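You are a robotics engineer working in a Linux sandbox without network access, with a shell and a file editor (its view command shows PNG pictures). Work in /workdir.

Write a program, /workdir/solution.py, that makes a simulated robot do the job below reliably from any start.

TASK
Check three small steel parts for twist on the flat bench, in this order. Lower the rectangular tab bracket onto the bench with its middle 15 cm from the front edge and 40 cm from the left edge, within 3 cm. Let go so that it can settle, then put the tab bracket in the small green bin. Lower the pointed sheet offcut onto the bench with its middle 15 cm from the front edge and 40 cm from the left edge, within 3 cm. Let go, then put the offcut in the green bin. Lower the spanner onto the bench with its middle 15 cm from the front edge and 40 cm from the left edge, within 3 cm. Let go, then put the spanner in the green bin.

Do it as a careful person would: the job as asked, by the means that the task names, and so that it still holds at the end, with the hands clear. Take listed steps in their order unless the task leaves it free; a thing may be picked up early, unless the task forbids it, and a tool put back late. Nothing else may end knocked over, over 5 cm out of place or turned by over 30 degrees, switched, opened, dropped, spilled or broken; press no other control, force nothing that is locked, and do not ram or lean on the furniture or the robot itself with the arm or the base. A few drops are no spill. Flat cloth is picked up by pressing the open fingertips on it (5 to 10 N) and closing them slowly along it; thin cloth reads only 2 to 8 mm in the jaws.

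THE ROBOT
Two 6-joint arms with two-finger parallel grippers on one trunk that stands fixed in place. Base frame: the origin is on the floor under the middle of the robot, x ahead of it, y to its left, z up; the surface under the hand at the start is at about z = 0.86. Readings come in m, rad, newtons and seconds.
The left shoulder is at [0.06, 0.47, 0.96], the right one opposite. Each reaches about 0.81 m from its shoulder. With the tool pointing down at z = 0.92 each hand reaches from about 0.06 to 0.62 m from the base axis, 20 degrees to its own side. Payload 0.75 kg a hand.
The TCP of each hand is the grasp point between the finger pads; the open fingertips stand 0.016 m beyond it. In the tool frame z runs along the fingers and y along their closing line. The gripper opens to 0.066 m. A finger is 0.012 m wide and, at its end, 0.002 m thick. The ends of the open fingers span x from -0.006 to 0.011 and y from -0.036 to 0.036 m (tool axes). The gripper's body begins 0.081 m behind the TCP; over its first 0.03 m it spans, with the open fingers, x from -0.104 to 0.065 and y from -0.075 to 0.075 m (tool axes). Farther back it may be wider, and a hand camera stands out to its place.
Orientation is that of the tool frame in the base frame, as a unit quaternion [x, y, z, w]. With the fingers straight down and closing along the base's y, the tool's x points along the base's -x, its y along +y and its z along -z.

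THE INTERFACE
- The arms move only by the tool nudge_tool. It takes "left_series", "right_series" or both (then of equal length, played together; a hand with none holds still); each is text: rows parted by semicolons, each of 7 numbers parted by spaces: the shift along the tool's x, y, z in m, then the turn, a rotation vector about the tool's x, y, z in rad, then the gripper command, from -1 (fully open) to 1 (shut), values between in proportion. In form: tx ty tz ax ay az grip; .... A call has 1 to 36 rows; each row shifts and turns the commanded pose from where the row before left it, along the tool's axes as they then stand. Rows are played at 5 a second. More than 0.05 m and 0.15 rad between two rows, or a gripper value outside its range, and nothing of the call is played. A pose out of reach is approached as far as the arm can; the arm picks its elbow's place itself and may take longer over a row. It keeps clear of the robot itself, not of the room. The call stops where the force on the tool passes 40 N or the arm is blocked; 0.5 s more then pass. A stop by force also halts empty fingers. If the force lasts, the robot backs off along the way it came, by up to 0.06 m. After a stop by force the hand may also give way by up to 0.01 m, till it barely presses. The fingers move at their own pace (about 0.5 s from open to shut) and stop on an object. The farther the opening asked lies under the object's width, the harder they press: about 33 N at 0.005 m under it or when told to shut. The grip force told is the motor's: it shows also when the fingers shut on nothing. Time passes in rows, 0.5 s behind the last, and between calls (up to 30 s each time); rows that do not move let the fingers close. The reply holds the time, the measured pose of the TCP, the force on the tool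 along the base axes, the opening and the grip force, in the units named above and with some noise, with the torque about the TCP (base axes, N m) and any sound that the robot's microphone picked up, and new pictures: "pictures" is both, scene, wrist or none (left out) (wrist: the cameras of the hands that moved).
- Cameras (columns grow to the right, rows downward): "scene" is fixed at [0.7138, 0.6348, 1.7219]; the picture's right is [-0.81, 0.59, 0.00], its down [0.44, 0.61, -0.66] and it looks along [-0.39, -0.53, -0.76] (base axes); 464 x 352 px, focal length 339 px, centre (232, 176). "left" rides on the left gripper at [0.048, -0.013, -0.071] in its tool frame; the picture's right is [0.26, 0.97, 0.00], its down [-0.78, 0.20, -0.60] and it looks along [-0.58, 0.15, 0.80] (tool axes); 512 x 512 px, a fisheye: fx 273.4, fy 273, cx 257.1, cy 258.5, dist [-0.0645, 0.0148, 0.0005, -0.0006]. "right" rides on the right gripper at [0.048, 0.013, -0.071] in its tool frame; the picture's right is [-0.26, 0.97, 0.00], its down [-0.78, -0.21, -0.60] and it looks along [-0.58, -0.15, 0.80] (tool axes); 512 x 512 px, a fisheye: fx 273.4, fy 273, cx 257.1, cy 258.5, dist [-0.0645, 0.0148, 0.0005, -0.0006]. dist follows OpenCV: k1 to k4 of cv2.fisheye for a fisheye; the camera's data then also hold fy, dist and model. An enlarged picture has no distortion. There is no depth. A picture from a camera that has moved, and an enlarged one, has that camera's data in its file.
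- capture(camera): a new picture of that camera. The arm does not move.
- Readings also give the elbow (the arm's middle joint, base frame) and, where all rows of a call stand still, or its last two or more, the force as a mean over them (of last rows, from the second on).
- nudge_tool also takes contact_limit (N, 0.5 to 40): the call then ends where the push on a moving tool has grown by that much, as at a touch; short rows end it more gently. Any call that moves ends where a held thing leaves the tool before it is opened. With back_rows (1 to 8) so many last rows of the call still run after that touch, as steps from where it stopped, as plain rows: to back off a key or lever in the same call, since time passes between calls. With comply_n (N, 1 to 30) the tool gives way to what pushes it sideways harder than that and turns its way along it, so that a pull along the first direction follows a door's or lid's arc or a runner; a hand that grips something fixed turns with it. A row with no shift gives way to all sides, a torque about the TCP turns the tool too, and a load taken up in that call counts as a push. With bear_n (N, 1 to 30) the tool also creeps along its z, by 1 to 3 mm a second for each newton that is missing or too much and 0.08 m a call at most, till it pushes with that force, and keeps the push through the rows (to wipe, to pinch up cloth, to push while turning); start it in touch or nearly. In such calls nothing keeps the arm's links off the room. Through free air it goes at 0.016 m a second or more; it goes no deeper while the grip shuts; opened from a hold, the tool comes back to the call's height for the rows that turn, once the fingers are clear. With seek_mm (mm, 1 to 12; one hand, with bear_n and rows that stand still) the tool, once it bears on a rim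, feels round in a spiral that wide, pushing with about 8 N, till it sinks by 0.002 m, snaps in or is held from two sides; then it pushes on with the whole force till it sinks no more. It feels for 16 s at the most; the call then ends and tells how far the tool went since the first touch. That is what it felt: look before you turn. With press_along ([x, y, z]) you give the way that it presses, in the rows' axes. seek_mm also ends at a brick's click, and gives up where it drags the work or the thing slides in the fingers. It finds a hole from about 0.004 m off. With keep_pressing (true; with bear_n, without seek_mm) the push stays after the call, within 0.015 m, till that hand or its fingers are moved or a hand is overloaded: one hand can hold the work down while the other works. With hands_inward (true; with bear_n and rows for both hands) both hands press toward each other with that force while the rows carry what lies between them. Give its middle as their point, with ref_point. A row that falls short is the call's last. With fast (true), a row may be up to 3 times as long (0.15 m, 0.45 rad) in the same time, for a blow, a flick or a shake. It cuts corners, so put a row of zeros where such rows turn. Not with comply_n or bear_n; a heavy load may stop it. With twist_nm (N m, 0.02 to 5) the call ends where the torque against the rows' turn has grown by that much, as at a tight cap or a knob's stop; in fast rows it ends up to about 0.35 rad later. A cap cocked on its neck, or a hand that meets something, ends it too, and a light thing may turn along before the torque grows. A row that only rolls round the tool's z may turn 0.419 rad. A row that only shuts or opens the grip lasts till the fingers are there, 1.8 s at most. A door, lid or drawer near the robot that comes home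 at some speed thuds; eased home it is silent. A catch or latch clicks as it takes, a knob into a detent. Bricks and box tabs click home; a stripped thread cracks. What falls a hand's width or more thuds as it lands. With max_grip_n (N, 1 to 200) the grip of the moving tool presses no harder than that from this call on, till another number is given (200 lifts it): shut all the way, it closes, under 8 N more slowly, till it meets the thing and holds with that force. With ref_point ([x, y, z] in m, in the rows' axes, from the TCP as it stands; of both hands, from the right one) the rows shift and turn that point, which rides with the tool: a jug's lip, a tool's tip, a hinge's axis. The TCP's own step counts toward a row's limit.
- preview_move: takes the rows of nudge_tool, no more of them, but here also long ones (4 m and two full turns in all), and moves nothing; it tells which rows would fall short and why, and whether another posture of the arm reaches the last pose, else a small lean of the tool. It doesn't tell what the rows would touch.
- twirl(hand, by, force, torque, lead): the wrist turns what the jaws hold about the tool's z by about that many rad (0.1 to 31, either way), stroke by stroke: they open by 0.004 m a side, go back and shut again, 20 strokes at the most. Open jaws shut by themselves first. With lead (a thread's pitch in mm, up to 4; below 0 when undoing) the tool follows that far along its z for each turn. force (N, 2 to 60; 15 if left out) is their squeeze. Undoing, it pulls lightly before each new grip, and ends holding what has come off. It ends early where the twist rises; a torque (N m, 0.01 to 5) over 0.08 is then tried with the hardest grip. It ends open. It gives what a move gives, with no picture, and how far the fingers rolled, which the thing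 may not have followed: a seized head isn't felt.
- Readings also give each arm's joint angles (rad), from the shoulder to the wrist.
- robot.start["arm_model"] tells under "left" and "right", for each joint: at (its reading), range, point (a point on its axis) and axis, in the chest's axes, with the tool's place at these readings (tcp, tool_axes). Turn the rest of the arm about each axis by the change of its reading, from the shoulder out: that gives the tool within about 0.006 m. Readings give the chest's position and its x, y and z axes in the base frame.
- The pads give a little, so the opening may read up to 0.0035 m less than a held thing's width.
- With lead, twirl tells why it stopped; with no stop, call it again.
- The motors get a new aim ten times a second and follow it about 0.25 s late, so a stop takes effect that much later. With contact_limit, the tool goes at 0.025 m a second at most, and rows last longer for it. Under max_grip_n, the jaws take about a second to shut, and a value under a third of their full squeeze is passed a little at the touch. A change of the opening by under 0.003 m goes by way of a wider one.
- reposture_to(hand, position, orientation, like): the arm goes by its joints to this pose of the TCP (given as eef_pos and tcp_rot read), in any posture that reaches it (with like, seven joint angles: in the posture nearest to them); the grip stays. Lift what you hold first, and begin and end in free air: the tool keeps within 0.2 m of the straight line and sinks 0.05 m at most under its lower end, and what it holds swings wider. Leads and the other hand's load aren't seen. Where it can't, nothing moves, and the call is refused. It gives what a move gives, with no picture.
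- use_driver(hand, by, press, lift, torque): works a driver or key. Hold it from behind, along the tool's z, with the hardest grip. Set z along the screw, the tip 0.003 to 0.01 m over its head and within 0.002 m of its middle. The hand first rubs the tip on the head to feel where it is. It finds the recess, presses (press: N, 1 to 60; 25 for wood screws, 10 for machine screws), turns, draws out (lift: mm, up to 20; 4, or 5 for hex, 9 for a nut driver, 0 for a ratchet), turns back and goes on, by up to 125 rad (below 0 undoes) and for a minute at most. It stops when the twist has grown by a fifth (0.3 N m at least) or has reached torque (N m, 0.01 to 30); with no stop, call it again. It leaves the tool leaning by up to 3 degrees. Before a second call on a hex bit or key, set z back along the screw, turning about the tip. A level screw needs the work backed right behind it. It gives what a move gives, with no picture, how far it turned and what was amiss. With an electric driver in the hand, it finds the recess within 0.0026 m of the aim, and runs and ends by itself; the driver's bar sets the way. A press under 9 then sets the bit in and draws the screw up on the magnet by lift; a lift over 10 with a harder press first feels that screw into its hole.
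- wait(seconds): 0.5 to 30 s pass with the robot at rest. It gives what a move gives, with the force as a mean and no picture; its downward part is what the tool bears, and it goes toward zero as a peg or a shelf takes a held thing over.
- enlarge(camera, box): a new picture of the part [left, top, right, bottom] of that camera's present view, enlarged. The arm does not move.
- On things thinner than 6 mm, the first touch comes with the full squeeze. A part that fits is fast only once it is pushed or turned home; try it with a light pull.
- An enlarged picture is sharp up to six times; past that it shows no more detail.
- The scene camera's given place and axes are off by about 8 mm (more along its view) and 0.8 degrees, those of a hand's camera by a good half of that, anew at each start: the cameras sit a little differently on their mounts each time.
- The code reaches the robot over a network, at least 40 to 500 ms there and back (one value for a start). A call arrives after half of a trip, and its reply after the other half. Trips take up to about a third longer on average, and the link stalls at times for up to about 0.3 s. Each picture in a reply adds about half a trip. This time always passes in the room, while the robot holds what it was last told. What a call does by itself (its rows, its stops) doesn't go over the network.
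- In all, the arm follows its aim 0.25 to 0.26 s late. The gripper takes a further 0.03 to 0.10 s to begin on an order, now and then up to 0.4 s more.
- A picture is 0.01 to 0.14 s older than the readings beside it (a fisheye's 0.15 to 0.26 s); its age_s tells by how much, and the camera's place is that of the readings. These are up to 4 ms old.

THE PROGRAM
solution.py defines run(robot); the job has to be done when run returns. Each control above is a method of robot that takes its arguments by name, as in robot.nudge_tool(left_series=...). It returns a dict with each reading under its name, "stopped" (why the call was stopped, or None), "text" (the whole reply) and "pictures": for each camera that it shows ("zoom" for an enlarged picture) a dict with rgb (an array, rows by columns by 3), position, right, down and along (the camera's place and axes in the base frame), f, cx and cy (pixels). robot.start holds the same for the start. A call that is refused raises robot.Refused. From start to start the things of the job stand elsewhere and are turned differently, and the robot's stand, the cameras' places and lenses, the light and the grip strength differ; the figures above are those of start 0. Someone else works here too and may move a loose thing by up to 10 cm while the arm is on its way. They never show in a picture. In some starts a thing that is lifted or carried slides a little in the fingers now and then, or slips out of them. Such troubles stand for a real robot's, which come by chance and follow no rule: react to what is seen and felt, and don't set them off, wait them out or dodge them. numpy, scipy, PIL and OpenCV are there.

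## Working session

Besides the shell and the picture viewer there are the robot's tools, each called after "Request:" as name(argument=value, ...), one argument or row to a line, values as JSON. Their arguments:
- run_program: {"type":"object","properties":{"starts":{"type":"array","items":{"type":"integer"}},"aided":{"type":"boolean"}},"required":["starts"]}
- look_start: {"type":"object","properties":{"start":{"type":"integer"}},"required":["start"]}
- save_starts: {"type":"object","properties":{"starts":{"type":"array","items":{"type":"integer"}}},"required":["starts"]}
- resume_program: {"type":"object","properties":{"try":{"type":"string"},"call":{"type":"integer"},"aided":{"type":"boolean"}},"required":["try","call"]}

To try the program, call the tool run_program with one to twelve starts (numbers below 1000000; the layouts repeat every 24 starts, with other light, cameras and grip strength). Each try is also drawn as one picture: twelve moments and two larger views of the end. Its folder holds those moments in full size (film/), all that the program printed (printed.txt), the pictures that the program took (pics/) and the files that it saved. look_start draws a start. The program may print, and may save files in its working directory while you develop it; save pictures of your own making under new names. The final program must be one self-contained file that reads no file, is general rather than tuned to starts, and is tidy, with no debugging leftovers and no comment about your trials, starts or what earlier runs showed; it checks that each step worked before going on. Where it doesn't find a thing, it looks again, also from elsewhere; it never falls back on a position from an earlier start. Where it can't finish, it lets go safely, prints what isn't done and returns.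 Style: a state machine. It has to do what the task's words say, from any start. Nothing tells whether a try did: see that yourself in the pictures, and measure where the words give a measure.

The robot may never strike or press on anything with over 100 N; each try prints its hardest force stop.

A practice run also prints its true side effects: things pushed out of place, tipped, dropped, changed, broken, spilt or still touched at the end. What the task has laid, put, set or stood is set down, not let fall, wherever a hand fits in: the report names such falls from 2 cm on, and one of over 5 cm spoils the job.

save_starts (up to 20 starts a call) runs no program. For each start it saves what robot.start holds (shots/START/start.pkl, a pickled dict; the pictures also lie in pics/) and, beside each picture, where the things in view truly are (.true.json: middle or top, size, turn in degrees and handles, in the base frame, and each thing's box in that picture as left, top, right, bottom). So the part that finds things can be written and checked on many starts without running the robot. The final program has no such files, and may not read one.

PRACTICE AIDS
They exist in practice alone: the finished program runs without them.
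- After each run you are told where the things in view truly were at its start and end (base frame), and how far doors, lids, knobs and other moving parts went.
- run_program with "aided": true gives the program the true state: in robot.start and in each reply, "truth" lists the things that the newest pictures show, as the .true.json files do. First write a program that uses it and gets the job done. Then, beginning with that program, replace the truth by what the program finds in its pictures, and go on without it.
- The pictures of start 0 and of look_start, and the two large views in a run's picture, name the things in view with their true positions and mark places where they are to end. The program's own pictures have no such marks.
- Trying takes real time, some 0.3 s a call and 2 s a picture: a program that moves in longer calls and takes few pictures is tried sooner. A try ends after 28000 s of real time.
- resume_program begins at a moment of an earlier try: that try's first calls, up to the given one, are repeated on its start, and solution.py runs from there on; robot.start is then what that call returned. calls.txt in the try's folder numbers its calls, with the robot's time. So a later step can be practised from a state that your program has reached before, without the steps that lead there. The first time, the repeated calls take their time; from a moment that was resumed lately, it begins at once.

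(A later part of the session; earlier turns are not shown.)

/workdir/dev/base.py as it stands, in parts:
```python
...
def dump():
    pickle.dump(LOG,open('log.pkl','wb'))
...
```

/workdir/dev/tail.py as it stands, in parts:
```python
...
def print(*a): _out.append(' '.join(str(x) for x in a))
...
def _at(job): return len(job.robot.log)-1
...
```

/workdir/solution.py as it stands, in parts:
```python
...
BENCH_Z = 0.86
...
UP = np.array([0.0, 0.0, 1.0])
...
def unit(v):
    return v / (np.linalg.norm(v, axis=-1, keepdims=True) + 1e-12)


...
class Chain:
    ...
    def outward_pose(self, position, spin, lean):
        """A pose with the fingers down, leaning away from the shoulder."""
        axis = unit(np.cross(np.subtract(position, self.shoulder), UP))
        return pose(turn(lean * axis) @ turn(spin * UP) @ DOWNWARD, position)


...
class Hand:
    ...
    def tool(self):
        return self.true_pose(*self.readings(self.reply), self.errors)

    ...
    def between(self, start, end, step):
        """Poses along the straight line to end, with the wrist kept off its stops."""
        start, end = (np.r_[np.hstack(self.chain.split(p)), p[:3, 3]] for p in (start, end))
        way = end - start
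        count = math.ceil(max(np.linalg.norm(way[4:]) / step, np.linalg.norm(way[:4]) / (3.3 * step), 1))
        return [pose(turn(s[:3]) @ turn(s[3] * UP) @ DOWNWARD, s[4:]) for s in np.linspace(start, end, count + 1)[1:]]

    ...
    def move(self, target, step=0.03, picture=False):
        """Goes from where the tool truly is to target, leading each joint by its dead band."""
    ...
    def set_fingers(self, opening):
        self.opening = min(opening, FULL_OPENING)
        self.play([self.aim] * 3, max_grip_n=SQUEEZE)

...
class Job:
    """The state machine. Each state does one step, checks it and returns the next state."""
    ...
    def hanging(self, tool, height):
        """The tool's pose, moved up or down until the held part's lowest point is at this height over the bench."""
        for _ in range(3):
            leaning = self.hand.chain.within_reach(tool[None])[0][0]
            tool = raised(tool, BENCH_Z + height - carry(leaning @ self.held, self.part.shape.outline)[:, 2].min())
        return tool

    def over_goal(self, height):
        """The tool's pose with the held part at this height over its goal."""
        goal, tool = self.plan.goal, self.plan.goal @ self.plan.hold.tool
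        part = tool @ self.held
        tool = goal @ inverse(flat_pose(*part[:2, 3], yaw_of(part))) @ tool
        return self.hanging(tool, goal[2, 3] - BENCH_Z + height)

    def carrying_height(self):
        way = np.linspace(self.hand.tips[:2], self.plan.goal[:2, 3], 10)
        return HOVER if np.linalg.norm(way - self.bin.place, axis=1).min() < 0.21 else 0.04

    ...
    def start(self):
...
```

Request:
run_program(
  starts=[170,171,172,173,175,176,179,181,183,186,189,190],
)

```text
start 170: the program ran to its end; ended at 397 s after 179 calls; force stops 0; side effects: none; picture: runs/025_start170/film.png
truly, at the start (base frame, m): steel tab bracket middle [0.401, 0.362, 0.871], turned -90.0 degrees; steel work bench middle [0.65, -0.55, 0.43], turned -90.0 degrees; small green bin middle [0.422, -0.044, 0.89], turned 100.0 degrees; steel offcut middle [0.371, 0.151, 0.866], turned -90.0 degrees; spanner middle [0.508, 0.511, 0.864], turned -90.0 degrees
truly, at the end (base frame, m): steel tab bracket middle [0.436, -0.074, 0.876], turned 178.0 degrees; steel work bench middle [0.65, -0.55, 0.43], turned -90.0 degrees; small green bin middle [0.422, -0.042, 0.89], turned 101.0 degrees; steel offcut middle [0.444, -0.037, 0.873], turned -81.0 degrees; spanner middle [0.421, -0.042, 0.872], turned -49.0 degrees
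truly, parts that move: part sensor plunger slides from 0 (shut) to 6 (open) mm: -0 at the start, -0 to -0 on the way, -0 at the end
the bracket has settled 10 mm from the check spot
the bracket is in the bin
the offcut has settled 8 mm from the check spot
the offcut is in the bin
the spanner has settled 1 mm from the check spot
the spanner is in the bin

start 171: the program ran to its end; ended at 342 s after 186 calls; force stops 0; side effects: none; picture: runs/025_start171/film.png
truly, at the start (base frame, m): steel tab bracket middle [0.413, 0.293, 0.871], turned -90.0 degrees; steel work bench middle [0.7, -0.6, 0.43], turned -90.0 degrees; small green bin middle [0.433, -0.058, 0.89], turned -25.0 degrees; steel offcut middle [0.403, 0.123, 0.866], turned -90.0 degrees; spanner middle [0.481, 0.442, 0.864], turned -90.0 degrees
truly, at the end (base frame, m): steel tab bracket middle [0.428, -0.046, 0.876], turned -115.0 degrees; steel work bench middle [0.7, -0.6, 0.43], turned -90.0 degrees; small green bin middle [0.435, -0.06, 0.89], turned -24.0 degrees; steel offcut middle [0.431, -0.063, 0.873], turned -30.0 degrees; spanner middle [0.436, -0.059, 0.872], turned -55.0 degrees
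the bracket has settled 1 mm from the check spot
the bracket is in the bin
the offcut has settled 1 mm from the check spot
the offcut is in the bin
the spanner has settled 0 mm from the check spot
the spanner is in the bin

start 172: the program ran to its end; ended at 544 s after 245 calls; force stops 0; side effects: none; picture: runs/025_start172/film.png
truly, at the start (base frame, m): steel tab bracket middle [0.343, 0.25, 0.871], turned -90.0 degrees; steel work bench middle [0.65, -0.6, 0.43], turned -90.0 degrees; small green bin middle [0.391, -0.095, 0.89], turned 71.0 degrees; steel offcut middle [0.355, 0.148, 0.866], turned -90.0 degrees; spanner middle [0.467, 0.387, 0.864], turned -90.0 degrees
truly, at the end (base frame, m): steel tab bracket middle [0.372, -0.069, 0.876], turned 70.0 degrees; steel work bench middle [0.65, -0.6, 0.43], turned -90.0 degrees; small green bin middle [0.385, -0.092, 0.89], turned 70.0 degrees; steel offcut middle [0.369, -0.137, 0.871], turned -169.0 degrees; spanner middle [0.383, -0.092, 0.87], turned 39.0 degrees
truly, parts that move: part sensor plunger slides from 0 (shut) to 6 (open) mm: -0 at the start, -0 to -0 on the way, -0 at the end
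the bracket has settled 2 mm from the check spot
the bracket is in the bin
the offcut has settled 3 mm from the check spot
the offcut is in the bin
the spanner has settled 2 mm from the check spot
the spanner is in the bin

start 173: the program ran to its end; ended at 376 s after 180 calls; force stops 0; side effects: none; picture: runs/025_start173/film.png
truly, at the start (base frame, m): steel tab bracket middle [0.324, 0.366, 0.871], turned -90.0 degrees; steel work bench middle [0.65, -0.55, 0.43], turned -90.0 degrees; small green bin middle [0.395, -0.003, 0.89], turned 87.0 degrees; steel offcut middle [0.414, 0.175, 0.866], turned -90.0 degrees; spanner middle [0.335, 0.516, 0.864], turned -90.0 degrees
truly, at the end (base frame, m): steel tab bracket middle [0.404, -0.023, 0.876], turned 179.0 degrees; steel work bench middle [0.65, -0.55, 0.43], turned -90.0 degrees; small green bin middle [0.394, -0.003, 0.89], turned 87.0 degrees; steel offcut middle [0.428, -0.005, 0.873], turned -91.0 degrees; spanner middle [0.396, -0.005, 0.873], turned 118.0 degrees
truly, parts that move: part sensor plunger slides from 0 (shut) to 6 (open) mm: -0 at the start, -0 to -0 on the way, -0 at the end
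the bracket has settled 8 mm from the check spot
the bracket is in the bin
the offcut has settled 4 mm from the check spot
the offcut is in the bin
the spanner has settled 2 mm from the check spot
the spanner is in the bin

start 175: the program ran to its end; ended at 436 s after 197 calls; force stops 0; side effects: none; picture: runs/025_start175/film.png
truly, at the start (base frame, m): steel tab bracket middle [0.46, 0.327, 0.871], turned -90.0 degrees; steel work bench middle [0.65, -0.6, 0.43], turned -90.0 degrees; small green bin middle [0.396, -0.085, 0.89], turned 91.0 degrees; steel offcut middle [0.422, 0.068, 0.866], turned -90.0 degrees; spanner middle [0.442, 0.495, 0.864], turned -90.0 degrees
truly, at the end (base frame, m): steel tab bracket middle [0.414, -0.075, 0.876], turned 91.0 degrees; steel work bench middle [0.65, -0.6, 0.43], turned -90.0 degrees; small green bin middle [0.396, -0.084, 0.89], turned 91.0 degrees; steel offcut middle [0.406, -0.09, 0.873], turned -17.0 degrees; spanner middle [0.398, -0.086, 0.873], turned 122.0 degrees; part sensor plunger middle [0.628, -0.55, 0.905], slid to -0.0 (shut 0.0, open 0.006)
truly, parts that move: part sensor plunger slides from 0 (shut) to 6 (open) mm: -0 at the start, -0 to -0 on the way, -0 at the end
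the bracket has settled 4 mm from the check spot
the bracket is in the bin
the offcut has settled 2 mm from the check spot
the offcut is in the bin
the spanner has settled 3 mm from the check spot
the spanner is in the bin

start 176: the program ran to its end; ended at 351 s after 188 calls; force stops 0; side effects: none; picture: runs/025_start176/film.png
truly, at the start (base frame, m): steel tab bracket middle [0.479, 0.328, 0.871], turned -90.0 degrees; steel work bench middle [0.7, -0.6, 0.43], turned -90.0 degrees; small green bin middle [0.414, -0.027, 0.89], turned 98.0 degrees; steel offcut middle [0.357, 0.151, 0.866], turned -90.0 degrees; spanner middle [0.401, 0.274, 0.864], turned -90.0 degrees
truly, at the end (base frame, m): steel tab bracket middle [0.426, -0.063, 0.876], turned 174.0 degrees; steel work bench middle [0.7, -0.6, 0.43], turned -90.0 degrees; small green bin middle [0.414, -0.028, 0.89], turned 99.0 degrees; steel offcut middle [0.448, -0.022, 0.872], turned -81.0 degrees; spanner middle [0.416, -0.029, 0.872], turned 130.0 degrees
the bracket has settled 6 mm from the check spot
the bracket is in the bin
the offcut has settled 3 mm from the check spot
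the offcut is in the bin
the spanner has settled 2 mm from the check spot
the spanner is in the bin

start 179: the program ran to its end; ended at 350 s after 183 calls; force stops 0; side effects: none; picture: runs/025_start179/film.png
truly, at the start (base frame, m): steel tab bracket middle [0.257, 0.341, 0.871], turned -90.0 degrees; steel work bench middle [0.6, -0.6, 0.43], turned -90.0 degrees; small green bin middle [0.305, -0.032, 0.89], turned 96.0 degrees; steel offcut middle [0.297, 0.203, 0.866], turned -90.0 degrees; spanner middle [0.322, 0.348, 0.864], turned -90.0 degrees; part sensor plunger middle [0.578, -0.55, 0.905], slid to -0.0 (shut 0.0, open 0.006); steel cross member middle [0.644, 0.51, 0.879], turned -2.0 degrees
truly, at the end (base frame, m): steel tab bracket middle [0.337, -0.008, 0.876], turned -80.0 degrees; steel work bench middle [0.6, -0.6, 0.43], turned -90.0 degrees; small green bin middle [0.306, -0.031, 0.89], turned 96.0 degrees; steel offcut middle [0.269, 0.001, 0.871], turned 95.0 degrees; spanner middle [0.307, -0.03, 0.87], turned -115.0 degrees; steel cross member middle [0.644, 0.51, 0.879], turned -2.0 degrees
truly, parts that move: part sensor plunger slides from 0 (shut) to 6 (open) mm: -0 at the start, -0 to -0 on the way, -0 at the end
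the bracket has settled 7 mm from the check spot
the bracket is in the bin
the offcut has settled 4 mm from the check spot
the offcut is in the bin
the spanner has settled 1 mm from the check spot
the spanner is in the bin

start 181: the program ran to its end; ended at 371 s after 190 calls; force stops 0; side effects: none; picture: runs/025_start181/film.png
truly, at the start (base frame, m): steel tab bracket middle [0.318, 0.275, 0.871], turned -90.0 degrees; steel work bench middle [0.65, -0.6, 0.43], turned -90.0 degrees; small green bin middle [0.413, -0.072, 0.89], turned -12.0 degrees; steel offcut middle [0.35, 0.122, 0.866], turned -90.0 degrees; spanner middle [0.361, 0.29, 0.864], turned -90.0 degrees
truly, at the end (base frame, m): steel tab bracket middle [0.421, -0.107, 0.876], turned 169.0 degrees; steel work bench middle [0.65, -0.6, 0.43], turned -90.0 degrees; small green bin middle [0.415, -0.074, 0.89], turned -13.0 degrees; steel offcut middle [0.416, -0.06, 0.871], turned -13.0 degrees; spanner middle [0.414, -0.072, 0.87], turned -43.0 degrees
truly, parts that move: part sensor plunger slides from 0 (shut) to 6 (open) mm: -0 at the start, -0 to -0 on the way, -0 at the end
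the bracket has settled 8 mm from the check spot
the bracket is in the bin
the offcut has settled 4 mm from the check spot
the offcut is in the bin
the spanner has settled 0 mm from the check spot
the spanner is in the bin

start 183: the program ran to its end; ended at 455 s after 217 calls; force stops 0; side effects: spanner was let fall 5 cm into its place; picture: runs/025_start183/film.png
truly, at the start (base frame, m): steel tab bracket middle [0.267, 0.417, 0.871], turned -90.0 degrees; steel work bench middle [0.6, -0.6, 0.43], turned -90.0 degrees; small green bin middle [0.321, -0.017, 0.89], turned 86.0 degrees; steel offcut middle [0.296, 0.276, 0.866], turned -90.0 degrees; spanner middle [0.429, 0.51, 0.864], turned -90.0 degrees
truly, at the end (base frame, m): steel tab bracket middle [0.356, -0.001, 0.876], turned -95.0 degrees; steel work bench middle [0.6, -0.6, 0.43], turned -90.0 degrees; small green bin middle [0.321, -0.016, 0.89], turned 86.0 degrees; steel offcut middle [0.288, 0.025, 0.871], turned 85.0 degrees; spanner middle [0.359, 0.127, 0.899], turned -109.0 degrees; part sensor plunger middle [0.578, -0.55, 0.905], slid to -0.0 (shut 0.0, open 0.006)
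truly, parts that move: part sensor plunger slides from 0 (shut) to 6 (open) mm: -0 at the start, -0 to -0 on the way, -0 at the end; red jig clamp arm turns from -3 (shut) to 91 (open) degrees: 88 at the start, 88 to 88 on the way, 88 at the end
the bracket has settled 9 mm from the check spot
the bracket is in the bin
the offcut has settled 4 mm from the check spot
the offcut is in the bin
the spanner slipped out of the fingers
the spanner has settled 1 mm from the check spot
a move was cut short: stopped in row 12 (left hand): the held thing left the tool; the commanded pose is now the measured one
the spanner slipped out of the fingers
the spanner was not found
not done: the spanner is not in the bin

start 186: the program ran to its end; ended at 450 s after 216 calls; force stops 0; side effects: none; picture: runs/025_start186/film.png
truly, at the start (base frame, m): steel tab bracket middle [0.312, 0.322, 0.871], turned -90.0 degrees; steel work bench middle [0.6, -0.6, 0.43], turned -90.0 degrees; small green bin middle [0.318, -0.138, 0.89], turned 114.0 degrees; steel offcut middle [0.397, 0.105, 0.866], turned -90.0 degrees; spanner middle [0.482, 0.38, 0.864], turned -90.0 degrees
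truly, at the end (base frame, m): steel tab bracket middle [0.297, -0.112, 0.876], turned 23.0 degrees; steel work bench middle [0.6, -0.6, 0.43], turned -90.0 degrees; small green bin middle [0.318, -0.137, 0.89], turned 113.0 degrees; steel offcut middle [0.338, -0.164, 0.871], turned 9.0 degrees; spanner middle [0.32, -0.138, 0.873], turned 144.0 degrees; part sensor plunger middle [0.578, -0.55, 0.905], slid to -0.0 (shut 0.0, open 0.006)
truly, parts that move: part sensor plunger slides from 0 (shut) to 6 (open) mm: -0 at the start, -0 to -0 on the way, -0 at the end
the bracket has settled 2 mm from the check spot
the bracket is in the bin
the offcut has settled 3 mm from the check spot
the offcut is in the bin
a move was cut short: stopped in row 4 (left hand): the held thing left the tool; the commanded pose is now the measured one
the spanner slipped out of the fingers
the spanner has settled 1 mm from the check spot
the spanner is in the bin

start 189: the program ran to its end; ended at 333 s after 178 calls; force stops 0; side effects: none; picture: runs/025_start189/film.png
truly, at the start (base frame, m): steel tab bracket middle [0.383, 0.362, 0.871], turned -90.0 degrees; steel work bench middle [0.6, -0.6, 0.43], turned -90.0 degrees; small green bin middle [0.35, -0.035, 0.89], turned -109.0 degrees; steel offcut middle [0.303, 0.196, 0.866], turned -90.0 degrees; spanner middle [0.337, 0.526, 0.864], turned -90.0 degrees; steel cross member middle [0.646, 0.51, 0.879], turned -2.0 degrees
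truly, at the end (base frame, m): steel tab bracket middle [0.352, -0.053, 0.876], turned 168.0 degrees; steel work bench middle [0.6, -0.6, 0.43], turned -90.0 degrees; small green bin middle [0.35, -0.035, 0.89], turned -108.0 degrees; steel offcut middle [0.382, -0.046, 0.874], turned -106.0 degrees; spanner middle [0.35, -0.033, 0.872], turned -77.0 degrees; steel cross member middle [0.646, 0.51, 0.879], turned -2.0 degrees
truly, parts that move: part sensor plunger slides from 0 (shut) to 6 (open) mm: -0 at the start, -0 to -0 on the way, -0 at the end
the bracket has settled 7 mm from the check spot
the bracket is in the bin
the offcut has settled 1 mm from the check spot
the offcut is in the bin
the spanner has settled 1 mm from the check spot
the spanner is in the bin

start 190: the program ran to its end; ended at 490 s after 234 calls; force stops 0; side effects: none; picture: runs/025_start190/film.png
truly, at the start (base frame, m): steel tab bracket middle [0.316, 0.38, 0.871], turned -90.0 degrees; steel work bench middle [0.65, -0.6, 0.43], turned -90.0 degrees; small green bin middle [0.38, -0.073, 0.89], turned -8.0 degrees; steel offcut middle [0.35, 0.116, 0.866], turned -90.0 degrees; spanner middle [0.387, 0.473, 0.864], turned -90.0 degrees
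truly, at the end (base frame, m): steel tab bracket middle [0.364, -0.065, 0.876], turned -99.0 degrees; steel work bench middle [0.65, -0.6, 0.43], turned -90.0 degrees; small green bin middle [0.379, -0.072, 0.89], turned -8.0 degrees; steel offcut middle [0.369, -0.064, 0.874], turned -19.0 degrees; spanner middle [0.378, -0.071, 0.872], turned -38.0 degrees
truly, parts that move: part sensor plunger slides from 0 (shut) to 6 (open) mm: -0 at the start, -0 to -0 on the way, -0 at the end
the bracket has settled 3 mm from the check spot
the bracket is in the bin
the offcut has settled 4 mm from the check spot
the offcut is in the bin
a move was cut short: stopped in row 4 (left hand): the held thing left the tool; the commanded pose is now the measured one
the spanner slipped out of the fingers
the spanner slipped out of the fingers
the spanner has settled 2 mm from the check spot
a move was cut short: stopped in row 12 (left hand): the held thing left the tool; the commanded pose is now the measured one
the spanner slipped out of the fingers
the spanner is in the bin
```

View /workdir/runs/025_start183/film.png

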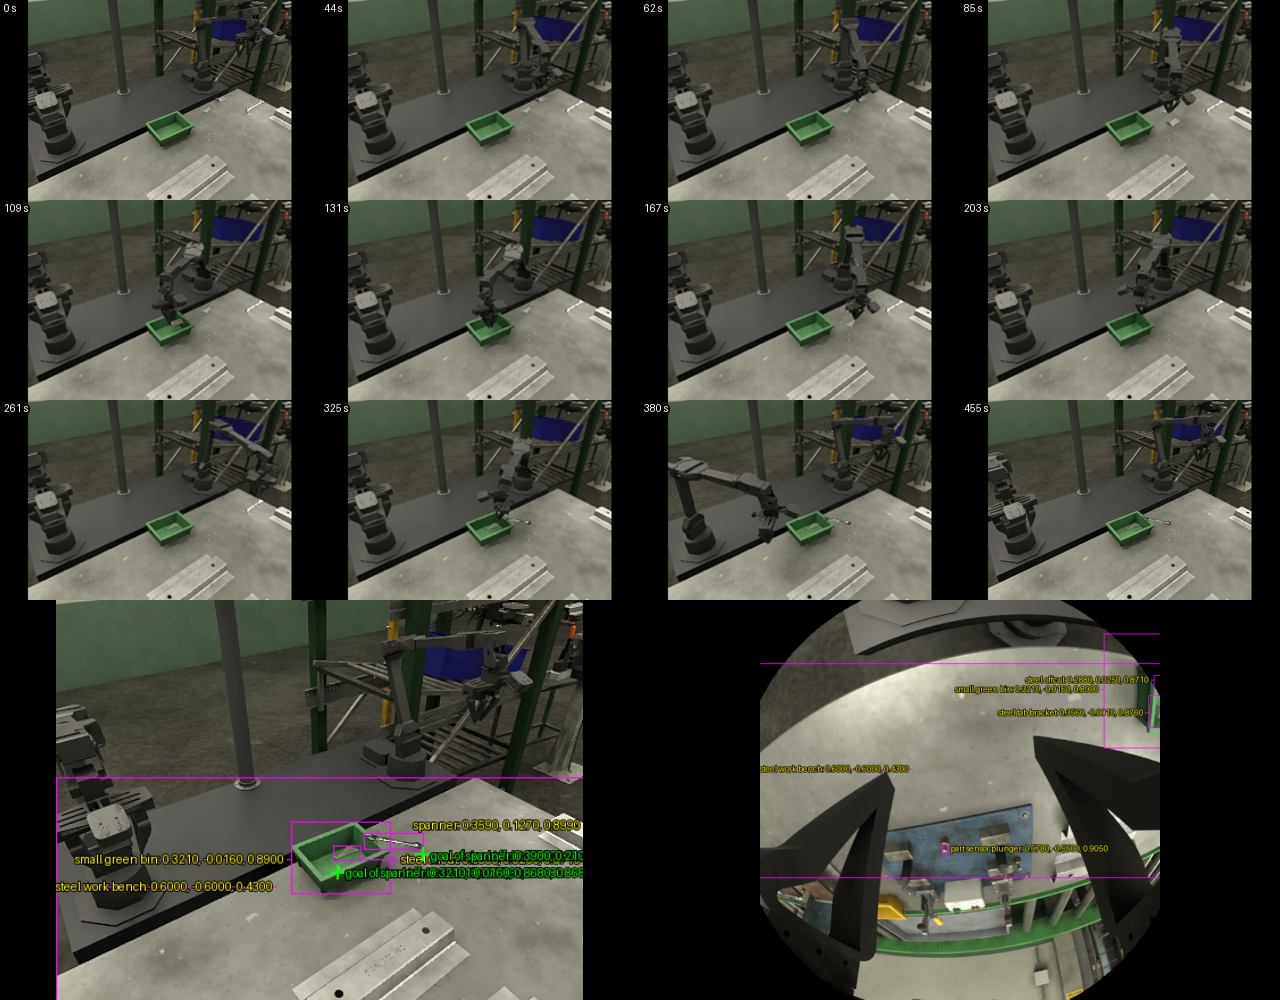

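View /workdir/runs/025_start190/film.png

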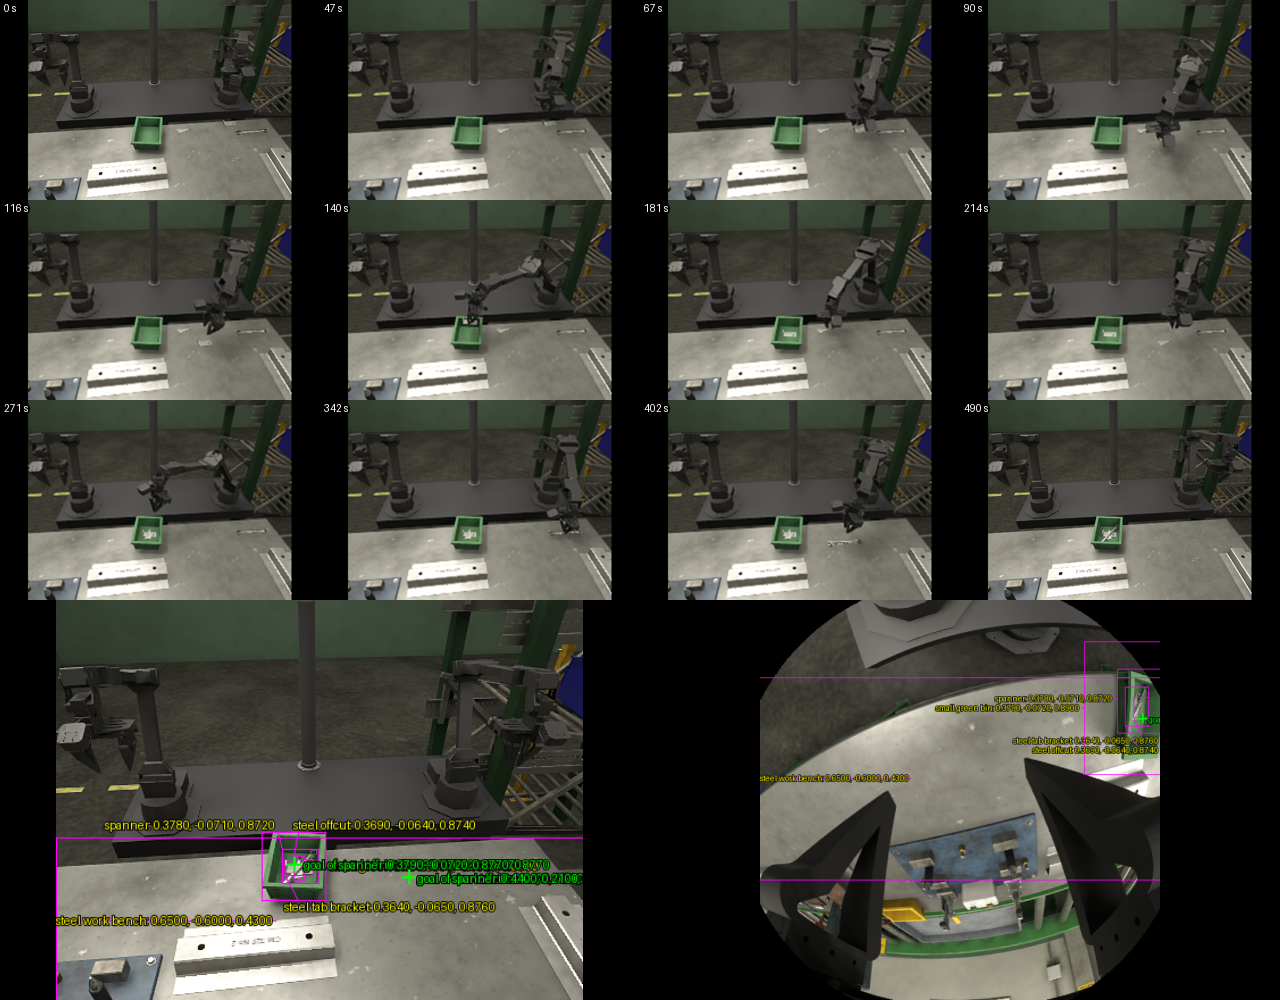

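```bash
cd /workdir && ls runs/025_start183 runs/025_start183/pics | head -150 | tr '\n' ' '; echo; cat runs/025_start183/calls.txt | sed -n 140,200p | cut -c1-200; cat dev/tail.py; cat dev/calls.py
```

```text
runs/025_start183: calls.txt film film.png pics printed.txt solution.py  runs/025_start183/pics: 000_left.json 000_left.png 000_right.json 000_right.png 000_scene.json 000_scene.png 001_left.json 001_left.png 002_left.json 002_left.png 003_left.json 003_left.png 005_left.json 005_left.png 006_left.json 006_left.png 008_left.json 008_left.png 009_left.json 009_left.png 011_left.json 011_left.png 013_left.json 013_left.png 017_left.json 017_left.png 026_left.json 026_left.png 029_left.json 029_left.png 030_left.json 030_left.png 039_left.json 039_left.png 042_left.json 042_left.png 043_left.json 043_left.png 046_left.json 046_left.png 047_left.json 047_left.png 053_left.json 053_left.png 059_left.json 059_left.png 062_left.json 062_left.png 063_left.json 063_left.png 064_left.json 064_left.png 080_left.json 080_left.png 082_left.json 082_left.png 084_left.json 084_left.png 085_left.json 085_left.png 086_left.json 086_left.png 091_left.json 091_left.png 098_left.json 098_left.png 100_left.json 100_left.png 101_left.json 101_left.png 111_left.json 111_left.png 113_left.json 113_left.png 114_left.json 114_left.png 116_left.json 116_left.png 118_left.json 118_left.png 122_left.json 122_left.png 128_left.json 128_left.png 130_left.json 130_left.png 131_left.json 131_left.png 134_left.json 134_left.png 146_left.json 146_left.png 148_left.json 148_left.png 149_left.json 149_left.png 150_left.json 150_left.png 151_left.json 151_left.png 153_left.json 153_left.png 157_left.json 157_left.png 163_left.json 163_left.png 165_left.json 165_left.png 167_left.json 167_left.png 168_left.json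 168_left.png 169_left.json 169_left.png 171_left.json 171_left.png 175_left.json 175_left.png 180_left.json 180_left.png 183_left.json 183_left.png 184_left.json 184_left.png 185_left.json 185_left.png 194_left.json 194_left.png 196_left.json 196_left.png 197_left.json 197_left.png 199_left.json 199_left.png 200_left.json 200_left.png 205_left.json 205_left.png 210_left.json 210_left.png 212_left.json 
140 255.8 s nudge_tool
141 261.1 s nudge_tool
142 263.6 s nudge_tool
143 264.6 s nudge_tool
144 265.4 s nudge_tool
145 266.1 s nudge_tool
146 267.3 s nudge_tool
147 268.9 s nudge_tool
148 270.5 s nudge_tool
149 272.1 s nudge_tool
150 273.6 s nudge_tool
151 274.8 s nudge_tool
152 276.2 s nudge_tool
153 278.0 s nudge_tool
154 279.2 s nudge_tool
155 283.5 s nudge_tool
156 284.5 s nudge_tool
157 285.3 s nudge_tool
158 286.1 s nudge_tool
159 287.6 s nudge_tool
160 289.2 s nudge_tool
161 290.7 s nudge_tool
162 292.3 s nudge_tool
163 293.5 s nudge_tool
164 294.9 s nudge_tool
165 297.3 s nudge_tool
166 298.5 s nudge_tool
167 301.3 s wait
168 302.8 s nudge_tool
169 305.2 s nudge_tool
170 306.3 s nudge_tool
171 307.1 s nudge_tool
172 307.8 s nudge_tool
173 309.0 s nudge_tool
174 310.6 s nudge_tool
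175 312.2 s nudge_tool
176 313.8 s nudge_tool
177 315.3 s nudge_tool
178 316.5 s nudge_tool
179 318.1 s nudge_tool
180 320.5 s nudge_tool
181 321.7 s nudge_tool
182 324.7 s nudge_tool
183 326.1 s nudge_tool
184 327.3 s nudge_tool
185 330.5 s nudge_tool
186 334.9 s nudge_tool
187 341.9 s nudge_tool
188 348.9 s nudge_tool
189 351.7 s nudge_tool
190 354.6 s nudge_tool
191 357.6 s nudge_tool
192 360.6 s nudge_tool
193 363.4 s nudge_tool
194 365.6 s nudge_tool
195 374.2 s nudge_tool
196 376.6 s nudge_tool
197 379.6 s nudge_tool
198 382.7 s nudge_tool
199 385.7 s nudge_tool
200 388.7 s nudge_tool


import pickle as _pickle, traceback as _tb, time as _time, builtins as _bi
np.set_printoptions(precision=4, suppress=True, linewidth=170)
_out=[]
def print(*a): _out.append(' '.join(str(x) for x in a))
class _Logger:
    def __init__(s, robot):
        s.robot=robot; s.Refused=robot.Refused; s.log=[]; s.start=s.note('start',{},robot.start)
    def note(s,name,kw,r):
        c=dict(r); c['pictures']={k:dict(p,rgb=cv2.imencode('.png',p['rgb'])[1]) for k,p in (r.get('pictures') or {}).items()}
        s.log.append((name,kw,c)); s.last=r
        return r
    def __getattr__(s,name):
        f=getattr(s.robot,name)
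        return lambda **kw: s.note(name,kw,f(**kw))
_K=np.array([57.3]*3+[1e3]*3); _ev=[]
def _at(job): return len(job.robot.log)-1
def _trace(name):
    f=getattr(Job,name)
    def g(job,*a,**k):
        t=_time.process_time(); n=_at(job)
        print('[%d] %s %s %s'%(n,name,job.name,job.hand.side[0]))
        r=f(job,*a,**k)
        if name=='choose' and job.plan:
            p=job.plan; print('    plan',p.hand.side,p.purpose,'cost %.2f'%p.cost,'grip',p.hold.grip.point,'lean %.0f'%np.degrees(np.arccos(-p.hold.tool[2,2])),'open %.3f'%p.hold.opening,'goal',p.goal[:2,3].round(3),'%.0f'%np.degrees(yaw_of(p.goal)),'cpu %.1f'%(_time.process_time()-t))
        return r
    g.__name__=name; setattr(Job,name,g)
for _n in 'start find choose approach grasp try_again lift carry_over lost put_back plan_anew give_up find_bin aim_at_bin set_down verify_in_bin verify_on_bench recover look_around look_everywhere'.split():
    if hasattr(Job,_n): _trace(_n)
_search,_fit,_lower,_cal=search,fit,Hand.lower,calibrate
_depth=[0]; _lastfit=[None]; _L=[None]
def search(views,shape,*a):
    name=shape.name; _depth[0]+=1; r=_search(views,shape,*a); _depth[0]-=1
    print('    search',name,len(views),r and '%s %.0f q%.2f s%.2f %s'%(r.place.round(4),np.degrees(yaw_of(r.frame)),r.quality,r.seen,0))
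    _ev.append(('search',len(_L[0].log)-1,views[-1].hand.side,name,r and (0,r.frame,r.quality),views[-1].hand.errors)); return r
def fit(view,shape,start,*a,**k):
    r=_fit(view,shape,start,*a,**k)
    if not _depth[0]:
        _lastfit[0]=r
        if len(a)<2: print('    fit',shape.name,'q%.2f s%.2f'%(r.quality,r.seen),(difference(r.frame,start)*_K).round(1))
        _ev.append(('fit',len(_L[0].log)-1,view.hand.side,shape.name,(0,r.frame,r.quality),view.hand.errors))
    return r
def _lw(h,target,*a,**k):
    n=len(_L[0].log); r=_lower(h,target,*a,**k); print('    lower',r,len(_L[0].log)-n,'calls',(difference(h.tool,target)*_K).round(1),'F',h.reply[h.side+'_contact_force']); return r
Hand.lower=_lw
_touch=Hand.touch
def _tc(h,*a,**k):
    b=h.tool; n=len(_L[0].log); r=_touch(h,*a,**k); print('    touch',r,len(_L[0].log)-n,'calls',(difference(h.tool,b)*_K).round(1),'tip %.1f'%(1e3*(carry(h.tool,(0,0,TIP))[2]-BENCH_Z)),'F',h.reply[h.side+'_contact_force']); return r
Hand.touch=_tc
def calibrate(h,V):
    r=_cal(h,V); print('    cal',r,(h.errors*np.r_[[57.3]*9,[1e3]*3]).round(1)); return r
_sh=Job.still_held
def _shw(job):
    r=_sh(job); e=_lastfit[0]; tips=pose(position=(0,0,TIP))
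    print('    in hand q%.2f s%.2f'%(e.quality,e.seen),job.hand.width,job.hand.reply[job.hand.side+'_grip_force'],(difference(inverse(tips)@job.held@job.plan.hold.tool@tips,np.eye(4))*_K).round(1),'h %.0f'%(1e3*(job.hand.tips[2]-BENCH_Z))); return r
Job.still_held=_shw
_run=run
def run(robot):
    L=_L[0]=_Logger(robot); _out.clear(); _ev.clear()
    try: _run(L)
    except Exception: print(_tb.format_exc()[-1200:]); _bi.print(_out[-1])
    finally:
        _pickle.dump(L.log,open('log.pkl','wb')); _pickle.dump(_ev,open('ev.pkl','wb')); open('trace.txt','w').write('\n'.join(_out)+'\n')
        _T=' '.join(_out); _bi.print('; '.join(o[:60] for o in _out if not o.startswith((' ','[')) and 'is in the bin' not in o and 'has settled' not in o or o.startswith('not'))[-300:], {k:_T.count('] '+k) for k in 'grasp try_again lost put_back plan_anew recover find look_around'.split() if '] '+k in _T})
from lib import *
L=pickle.load(open('/workdir/runs/%s/log.pkl'%sys.argv[1],'rb')); side=sys.argv[4] if len(sys.argv)>4 else 'left'
for k in range(int(sys.argv[2]),min(len(L),int(sys.argv[3])+1)):
    n,kw,r=L[k]; rows=np.array([[float(x) for x in w.split()] for w in kw.get(side+'_series','0 0 0 0 0 0 0').split(';')])
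    print(k,'t%.0f'%r['time'],len(rows),'sum',(rows[:,:3].sum(0)*1e3).round(0),'g%.2f'%rows[-1,6],np.array(r[side+'_eef_pos']),'F',np.round(r[side+'_contact_force']),'w',r[side+'_gripper_width'],r[side+'_grip_force'],'P' if r['pictures'] else '',(r['stopped'] or '')[:70])
```

```bash
cd /workdir && cp solution.py dev/final_025.py && cp -r src dev/src_025 && cat dev/build.sh dev/lib.py dev/ev.py dev/reg.py; wc -l src/*; ls dev; du -sh runs; df -h . | tail -1
```

```text
#!/bin/bash
cd /workdir; cat src/*.py > /tmp/sol.py; [ "$1" != final ] && cat dev/tail.py >> /tmp/sol.py; [ -n "$2" ] && cat $2 >> /tmp/sol.py; python -m py_compile /tmp/sol.py && cp /tmp/sol.py solution.py
import sys,pickle,glob,time,types,os,math
import numpy as np, cv2
sys.path.insert(0,'/workdir/dev')
from mont import mont
np.set_printoptions(precision=4, suppress=True, linewidth=170)
def core():
    m=types.ModuleType('core'); sys.modules['core']=m
    src=''.join(open(f).read() for f in sorted(glob.glob('/workdir/src/*.py')))
    open('/tmp/core.py','w').write(src)
    exec(compile(src,'/tmp/core.py','exec'),m.__dict__); return m
S=core()
def load(run):
    L=pickle.load(open('/workdir/runs/%s/log.pkl'%run,'rb'))
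    for name,kw,r in L:
        for p in r.get('pictures',{}).values(): p['rgb']=cv2.imdecode(p['rgb'],1)
    return L
def truths(L):
    T={}
    for _,_,r in L:
        for t in r.get('truth') or []:
            for k in ('bracket','offcut','spanner','green bin','bench'):
                if k in t['name'] and 'goal' not in t['name']: T[k.split()[-1]]=t
    return T
def views(L,side):
    class R: start=L[0][2]
    h=S.Hand(R,side)
    return h,[S.View(h,r) for _,_,r in L if side in r.get('pictures',{})]
def bgr(v): return np.ascontiguousarray(v.lens['rgb'][...,::-1])
def save(ims,cols,size=None): cv2.imwrite('/workdir/view/a.png',mont(ims,cols,size))
def calibrated(run,side,L=None):
    L=L or load(run); h,V=views(L,side); e,pl=pickle.load(open('/workdir/runs/%s/cal.pkl'%run,'rb'))[side]
    h.errors=e
    for v,p in zip(V,pl): v.play=p
    for v in V: v.update()
    return h,V,truths(L)
def dots(im,px,k=1,off=(0,0),col=(0,0,255),r=1.2):
    for q in np.reshape(px,(-1,2)): cv2.circle(im,tuple(int(round(((x-o+.5)*k-.5)*16)) for x,o in zip(q,off)),int(r*16),col,-1,cv2.LINE_AA,4)
    return im
def overlay(v,sh,frame,im=None,k=1,off=(0,0),r=1.0):
    im=bgr(v) if im is None else im
    return dots(im,v.pixels(S.carry(frame,sh.points)),k,off,r=r)
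def crop(v,sh,frame,size=400,mark=True):
    px=v.pixels(S.carry(frame,sh.points)); c=(px.max(0)+px.min(0))/2; h=np.ptp(px,axis=0).max()*.62+6; k=size/(2*h); o=c-h
    M=np.array([[k,0,-(o[0]-.5)*k-.5],[0,k,-(o[1]-.5)*k-.5]]); im=cv2.warpAffine(bgr(v),M,(size,size),flags=cv2.INTER_CUBIC)
    return dots(im,px,k,o,r=1.1) if mark else im
from lib import *
# ev.py RUN call call ... : crops with the fit overlay
run=sys.argv[1]; L=load(run); E=pickle.load(open('/workdir/runs/%s/ev.pkl'%run,'rb'))
class R: start=L[0][2]
ims=[]; full='-f' in sys.argv; raw='-r' in sys.argv
for k in [int(a) for a in sys.argv[2:] if a[0]!='-']:
    es=[e for e in E if e[1]==k]; r=L[k][2]; side=es[0][2] if es else list(r['pictures'])[0]
    h=S.Hand(R,side); h.errors=(es or [e for e in E if e[2]==side][-1:])[0][5]; v=S.View(h,r); es=[e for e in es if e[4]]
    if full or not es:
        im=bgr(v)
        for e in es:
            if not raw: overlay(v,S.SHAPES[e[3]],e[4][1],im,r=.7)
        im=cv2.resize(im,(400,400),interpolation=cv2.INTER_AREA)
    else: e=es[0]; im=crop(v,S.SHAPES[e[3]],e[4][1],400,not raw)
    cv2.putText(im,str(k),(3,16),0,.6,(0,255,255),1); ims.append(im)
save(ims,min(4,len(ims)))
from lib import *
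import multiprocessing as mp
cv2.setNumThreads(1)
def one(run):
    L=pickle.load(open('../runs/%s/log.pkl'%run,'rb'))[:8]
    for name,kw,r in L:
        for p in r.get('pictures',{}).values(): p['rgb']=cv2.imdecode(p['rgb'],1)
    E=pickle.load(open('../runs/%s/ev.pkl'%run,'rb'))
    class R: start=L[0][2]
    h=S.Hand(R,'left'); V=[S.View(h,r) for _,_,r in L[1:8]]; n=S.calibrate(h,V); c=S.find_corner(V); o='%s cal%d'%(run,n)
    for name in ('bin',)+S.PARTS:
        old=[e for e in E if e[3]==name and e[0]=='search'][0][4]
        s=S.search(V,S.SHAPES[name],(c[0,3]-.01,-.25),(.66,.66))
        d=s and old and 1e3*np.linalg.norm(s.place-old[1][:2,3])
        if not(s and old and d<1.5 and abs(s.quality-old[2])<.06): o+=' | %s old %s new %s d %s'%(name,old and round(old[2],2),s and (s.place.round(3),round(s.quality,2),s.seen),d and round(d,1))
    return o
if __name__=='__main__':
    runs=[os.path.basename(d) for a in sys.argv[1:] for d in sorted(glob.glob('../runs/%s_*'%a))]
    with mp.Pool(2) as p:
        for o in p.imap(one,runs): print(o,flush=True)
  162 src/a_geometry.py
  203 src/b_view.py
  260 src/c_find.py
  127 src/d_hand.py
  145 src/e_plan.py
  499 src/f_job.py
 1396 total
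an.py
avg.py
ba.py
base.py
block.py
boxfit.py
build.sh
calls.py
cl.py
disc.py
disc2.py
disc3.py
disc4.py
disc5.py
e1.py
e2.py
e3.py
e4.py
edge.py
ev.py
final_025.py
fr.py
harvest.py
ht.py
inject.py
lib.py
look.py
m1.py
m2.py
m3.py
m4.py
m5.py
m6.py
margin.py
mont.py
mv.py
off.py
recal.py
reg.py
replay.py
s1.py
s2.py
sl.py
slide.py
slide2.py
spm.py
spot.py
src_025
t1.py
t10.py
t2.py
t3.py
t4.py
t5.py
t6.py
t7.py
t8.py
t9.py
tail.py
z.py
z2.py
zf.py
4.9G	runs
/dev/vda        252G  7.2G   75G   9% /
```

```bash
cd /workdir && cat > dev/drop.py <<'EOF'


# practice harness: lets the spanner fall near the bin's rim to make test states
_DROPS=1; _COLLECT=True
_carry_over=Job.carry_over
def _drop(job):
    if job.name!='spanner' or job.plan.purpose!='bin' or getattr(job,'drops',0)>=_DROPS: return _carry_over(job)
    job.drops=getattr(job,'drops',0)+1
    rng=np.random.default_rng(int(abs(job.robot.start['left_eef_pos'][0]*1e4+job.robot.start['left_eef_pos'][1]*1e7))+job.drops)
    h=job.hand; way=h.between(h.tool,job.hanging(job.over_goal(0),job.carrying_height()),0.004)
    d=rng.uniform(0.02,0.16)
    p=min(way,key=lambda w:abs(np.linalg.norm(w[:2,3]-job.bin.place)-d))
    h.move(p,step=0.02); h.set_fingers(0.03); print('    DROP',_at(job),'d %.3f'%d)
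    if _COLLECT:
        place=(h.tool@job.held)[:2,3]; job.held=None; job.robot.wait(seconds=1)
        out=np.r_[place,0]-h.chain.shoulder*(1,1,0)
        position=h.chain.shoulder*(1,1,0)+unit(out)*np.clip(np.linalg.norm(out),0.25,0.58)
        for roll,height in ((0,.16),(1.2,.13),(-1.2,.13),(0,.19),(1.4,.17),(-1.4,.17)):
            h.move(h.chain.outward_pose(position+(BENCH_Z+height)*UP,math.atan2(out[1],out[0])+roll,0),picture=True)
        _pickle.dump(dict(side=h.side,errors={s:x.errors for s,x in job.hands.items()},bin=job.bin.frame,corner=job.corner,place=place,in_bin={k:v.frame for k,v in job.in_bin.items()},at=_at(job)),open('drop.pkl','wb'))
        job.finish=lambda:None
        return None
    return job.lost
Job.carry_over=_drop
EOF
dev/build.sh dev dev/drop.py && tail -3 solution.py
```

```text
        return None
    return job.lost
Job.carry_over=_drop
```

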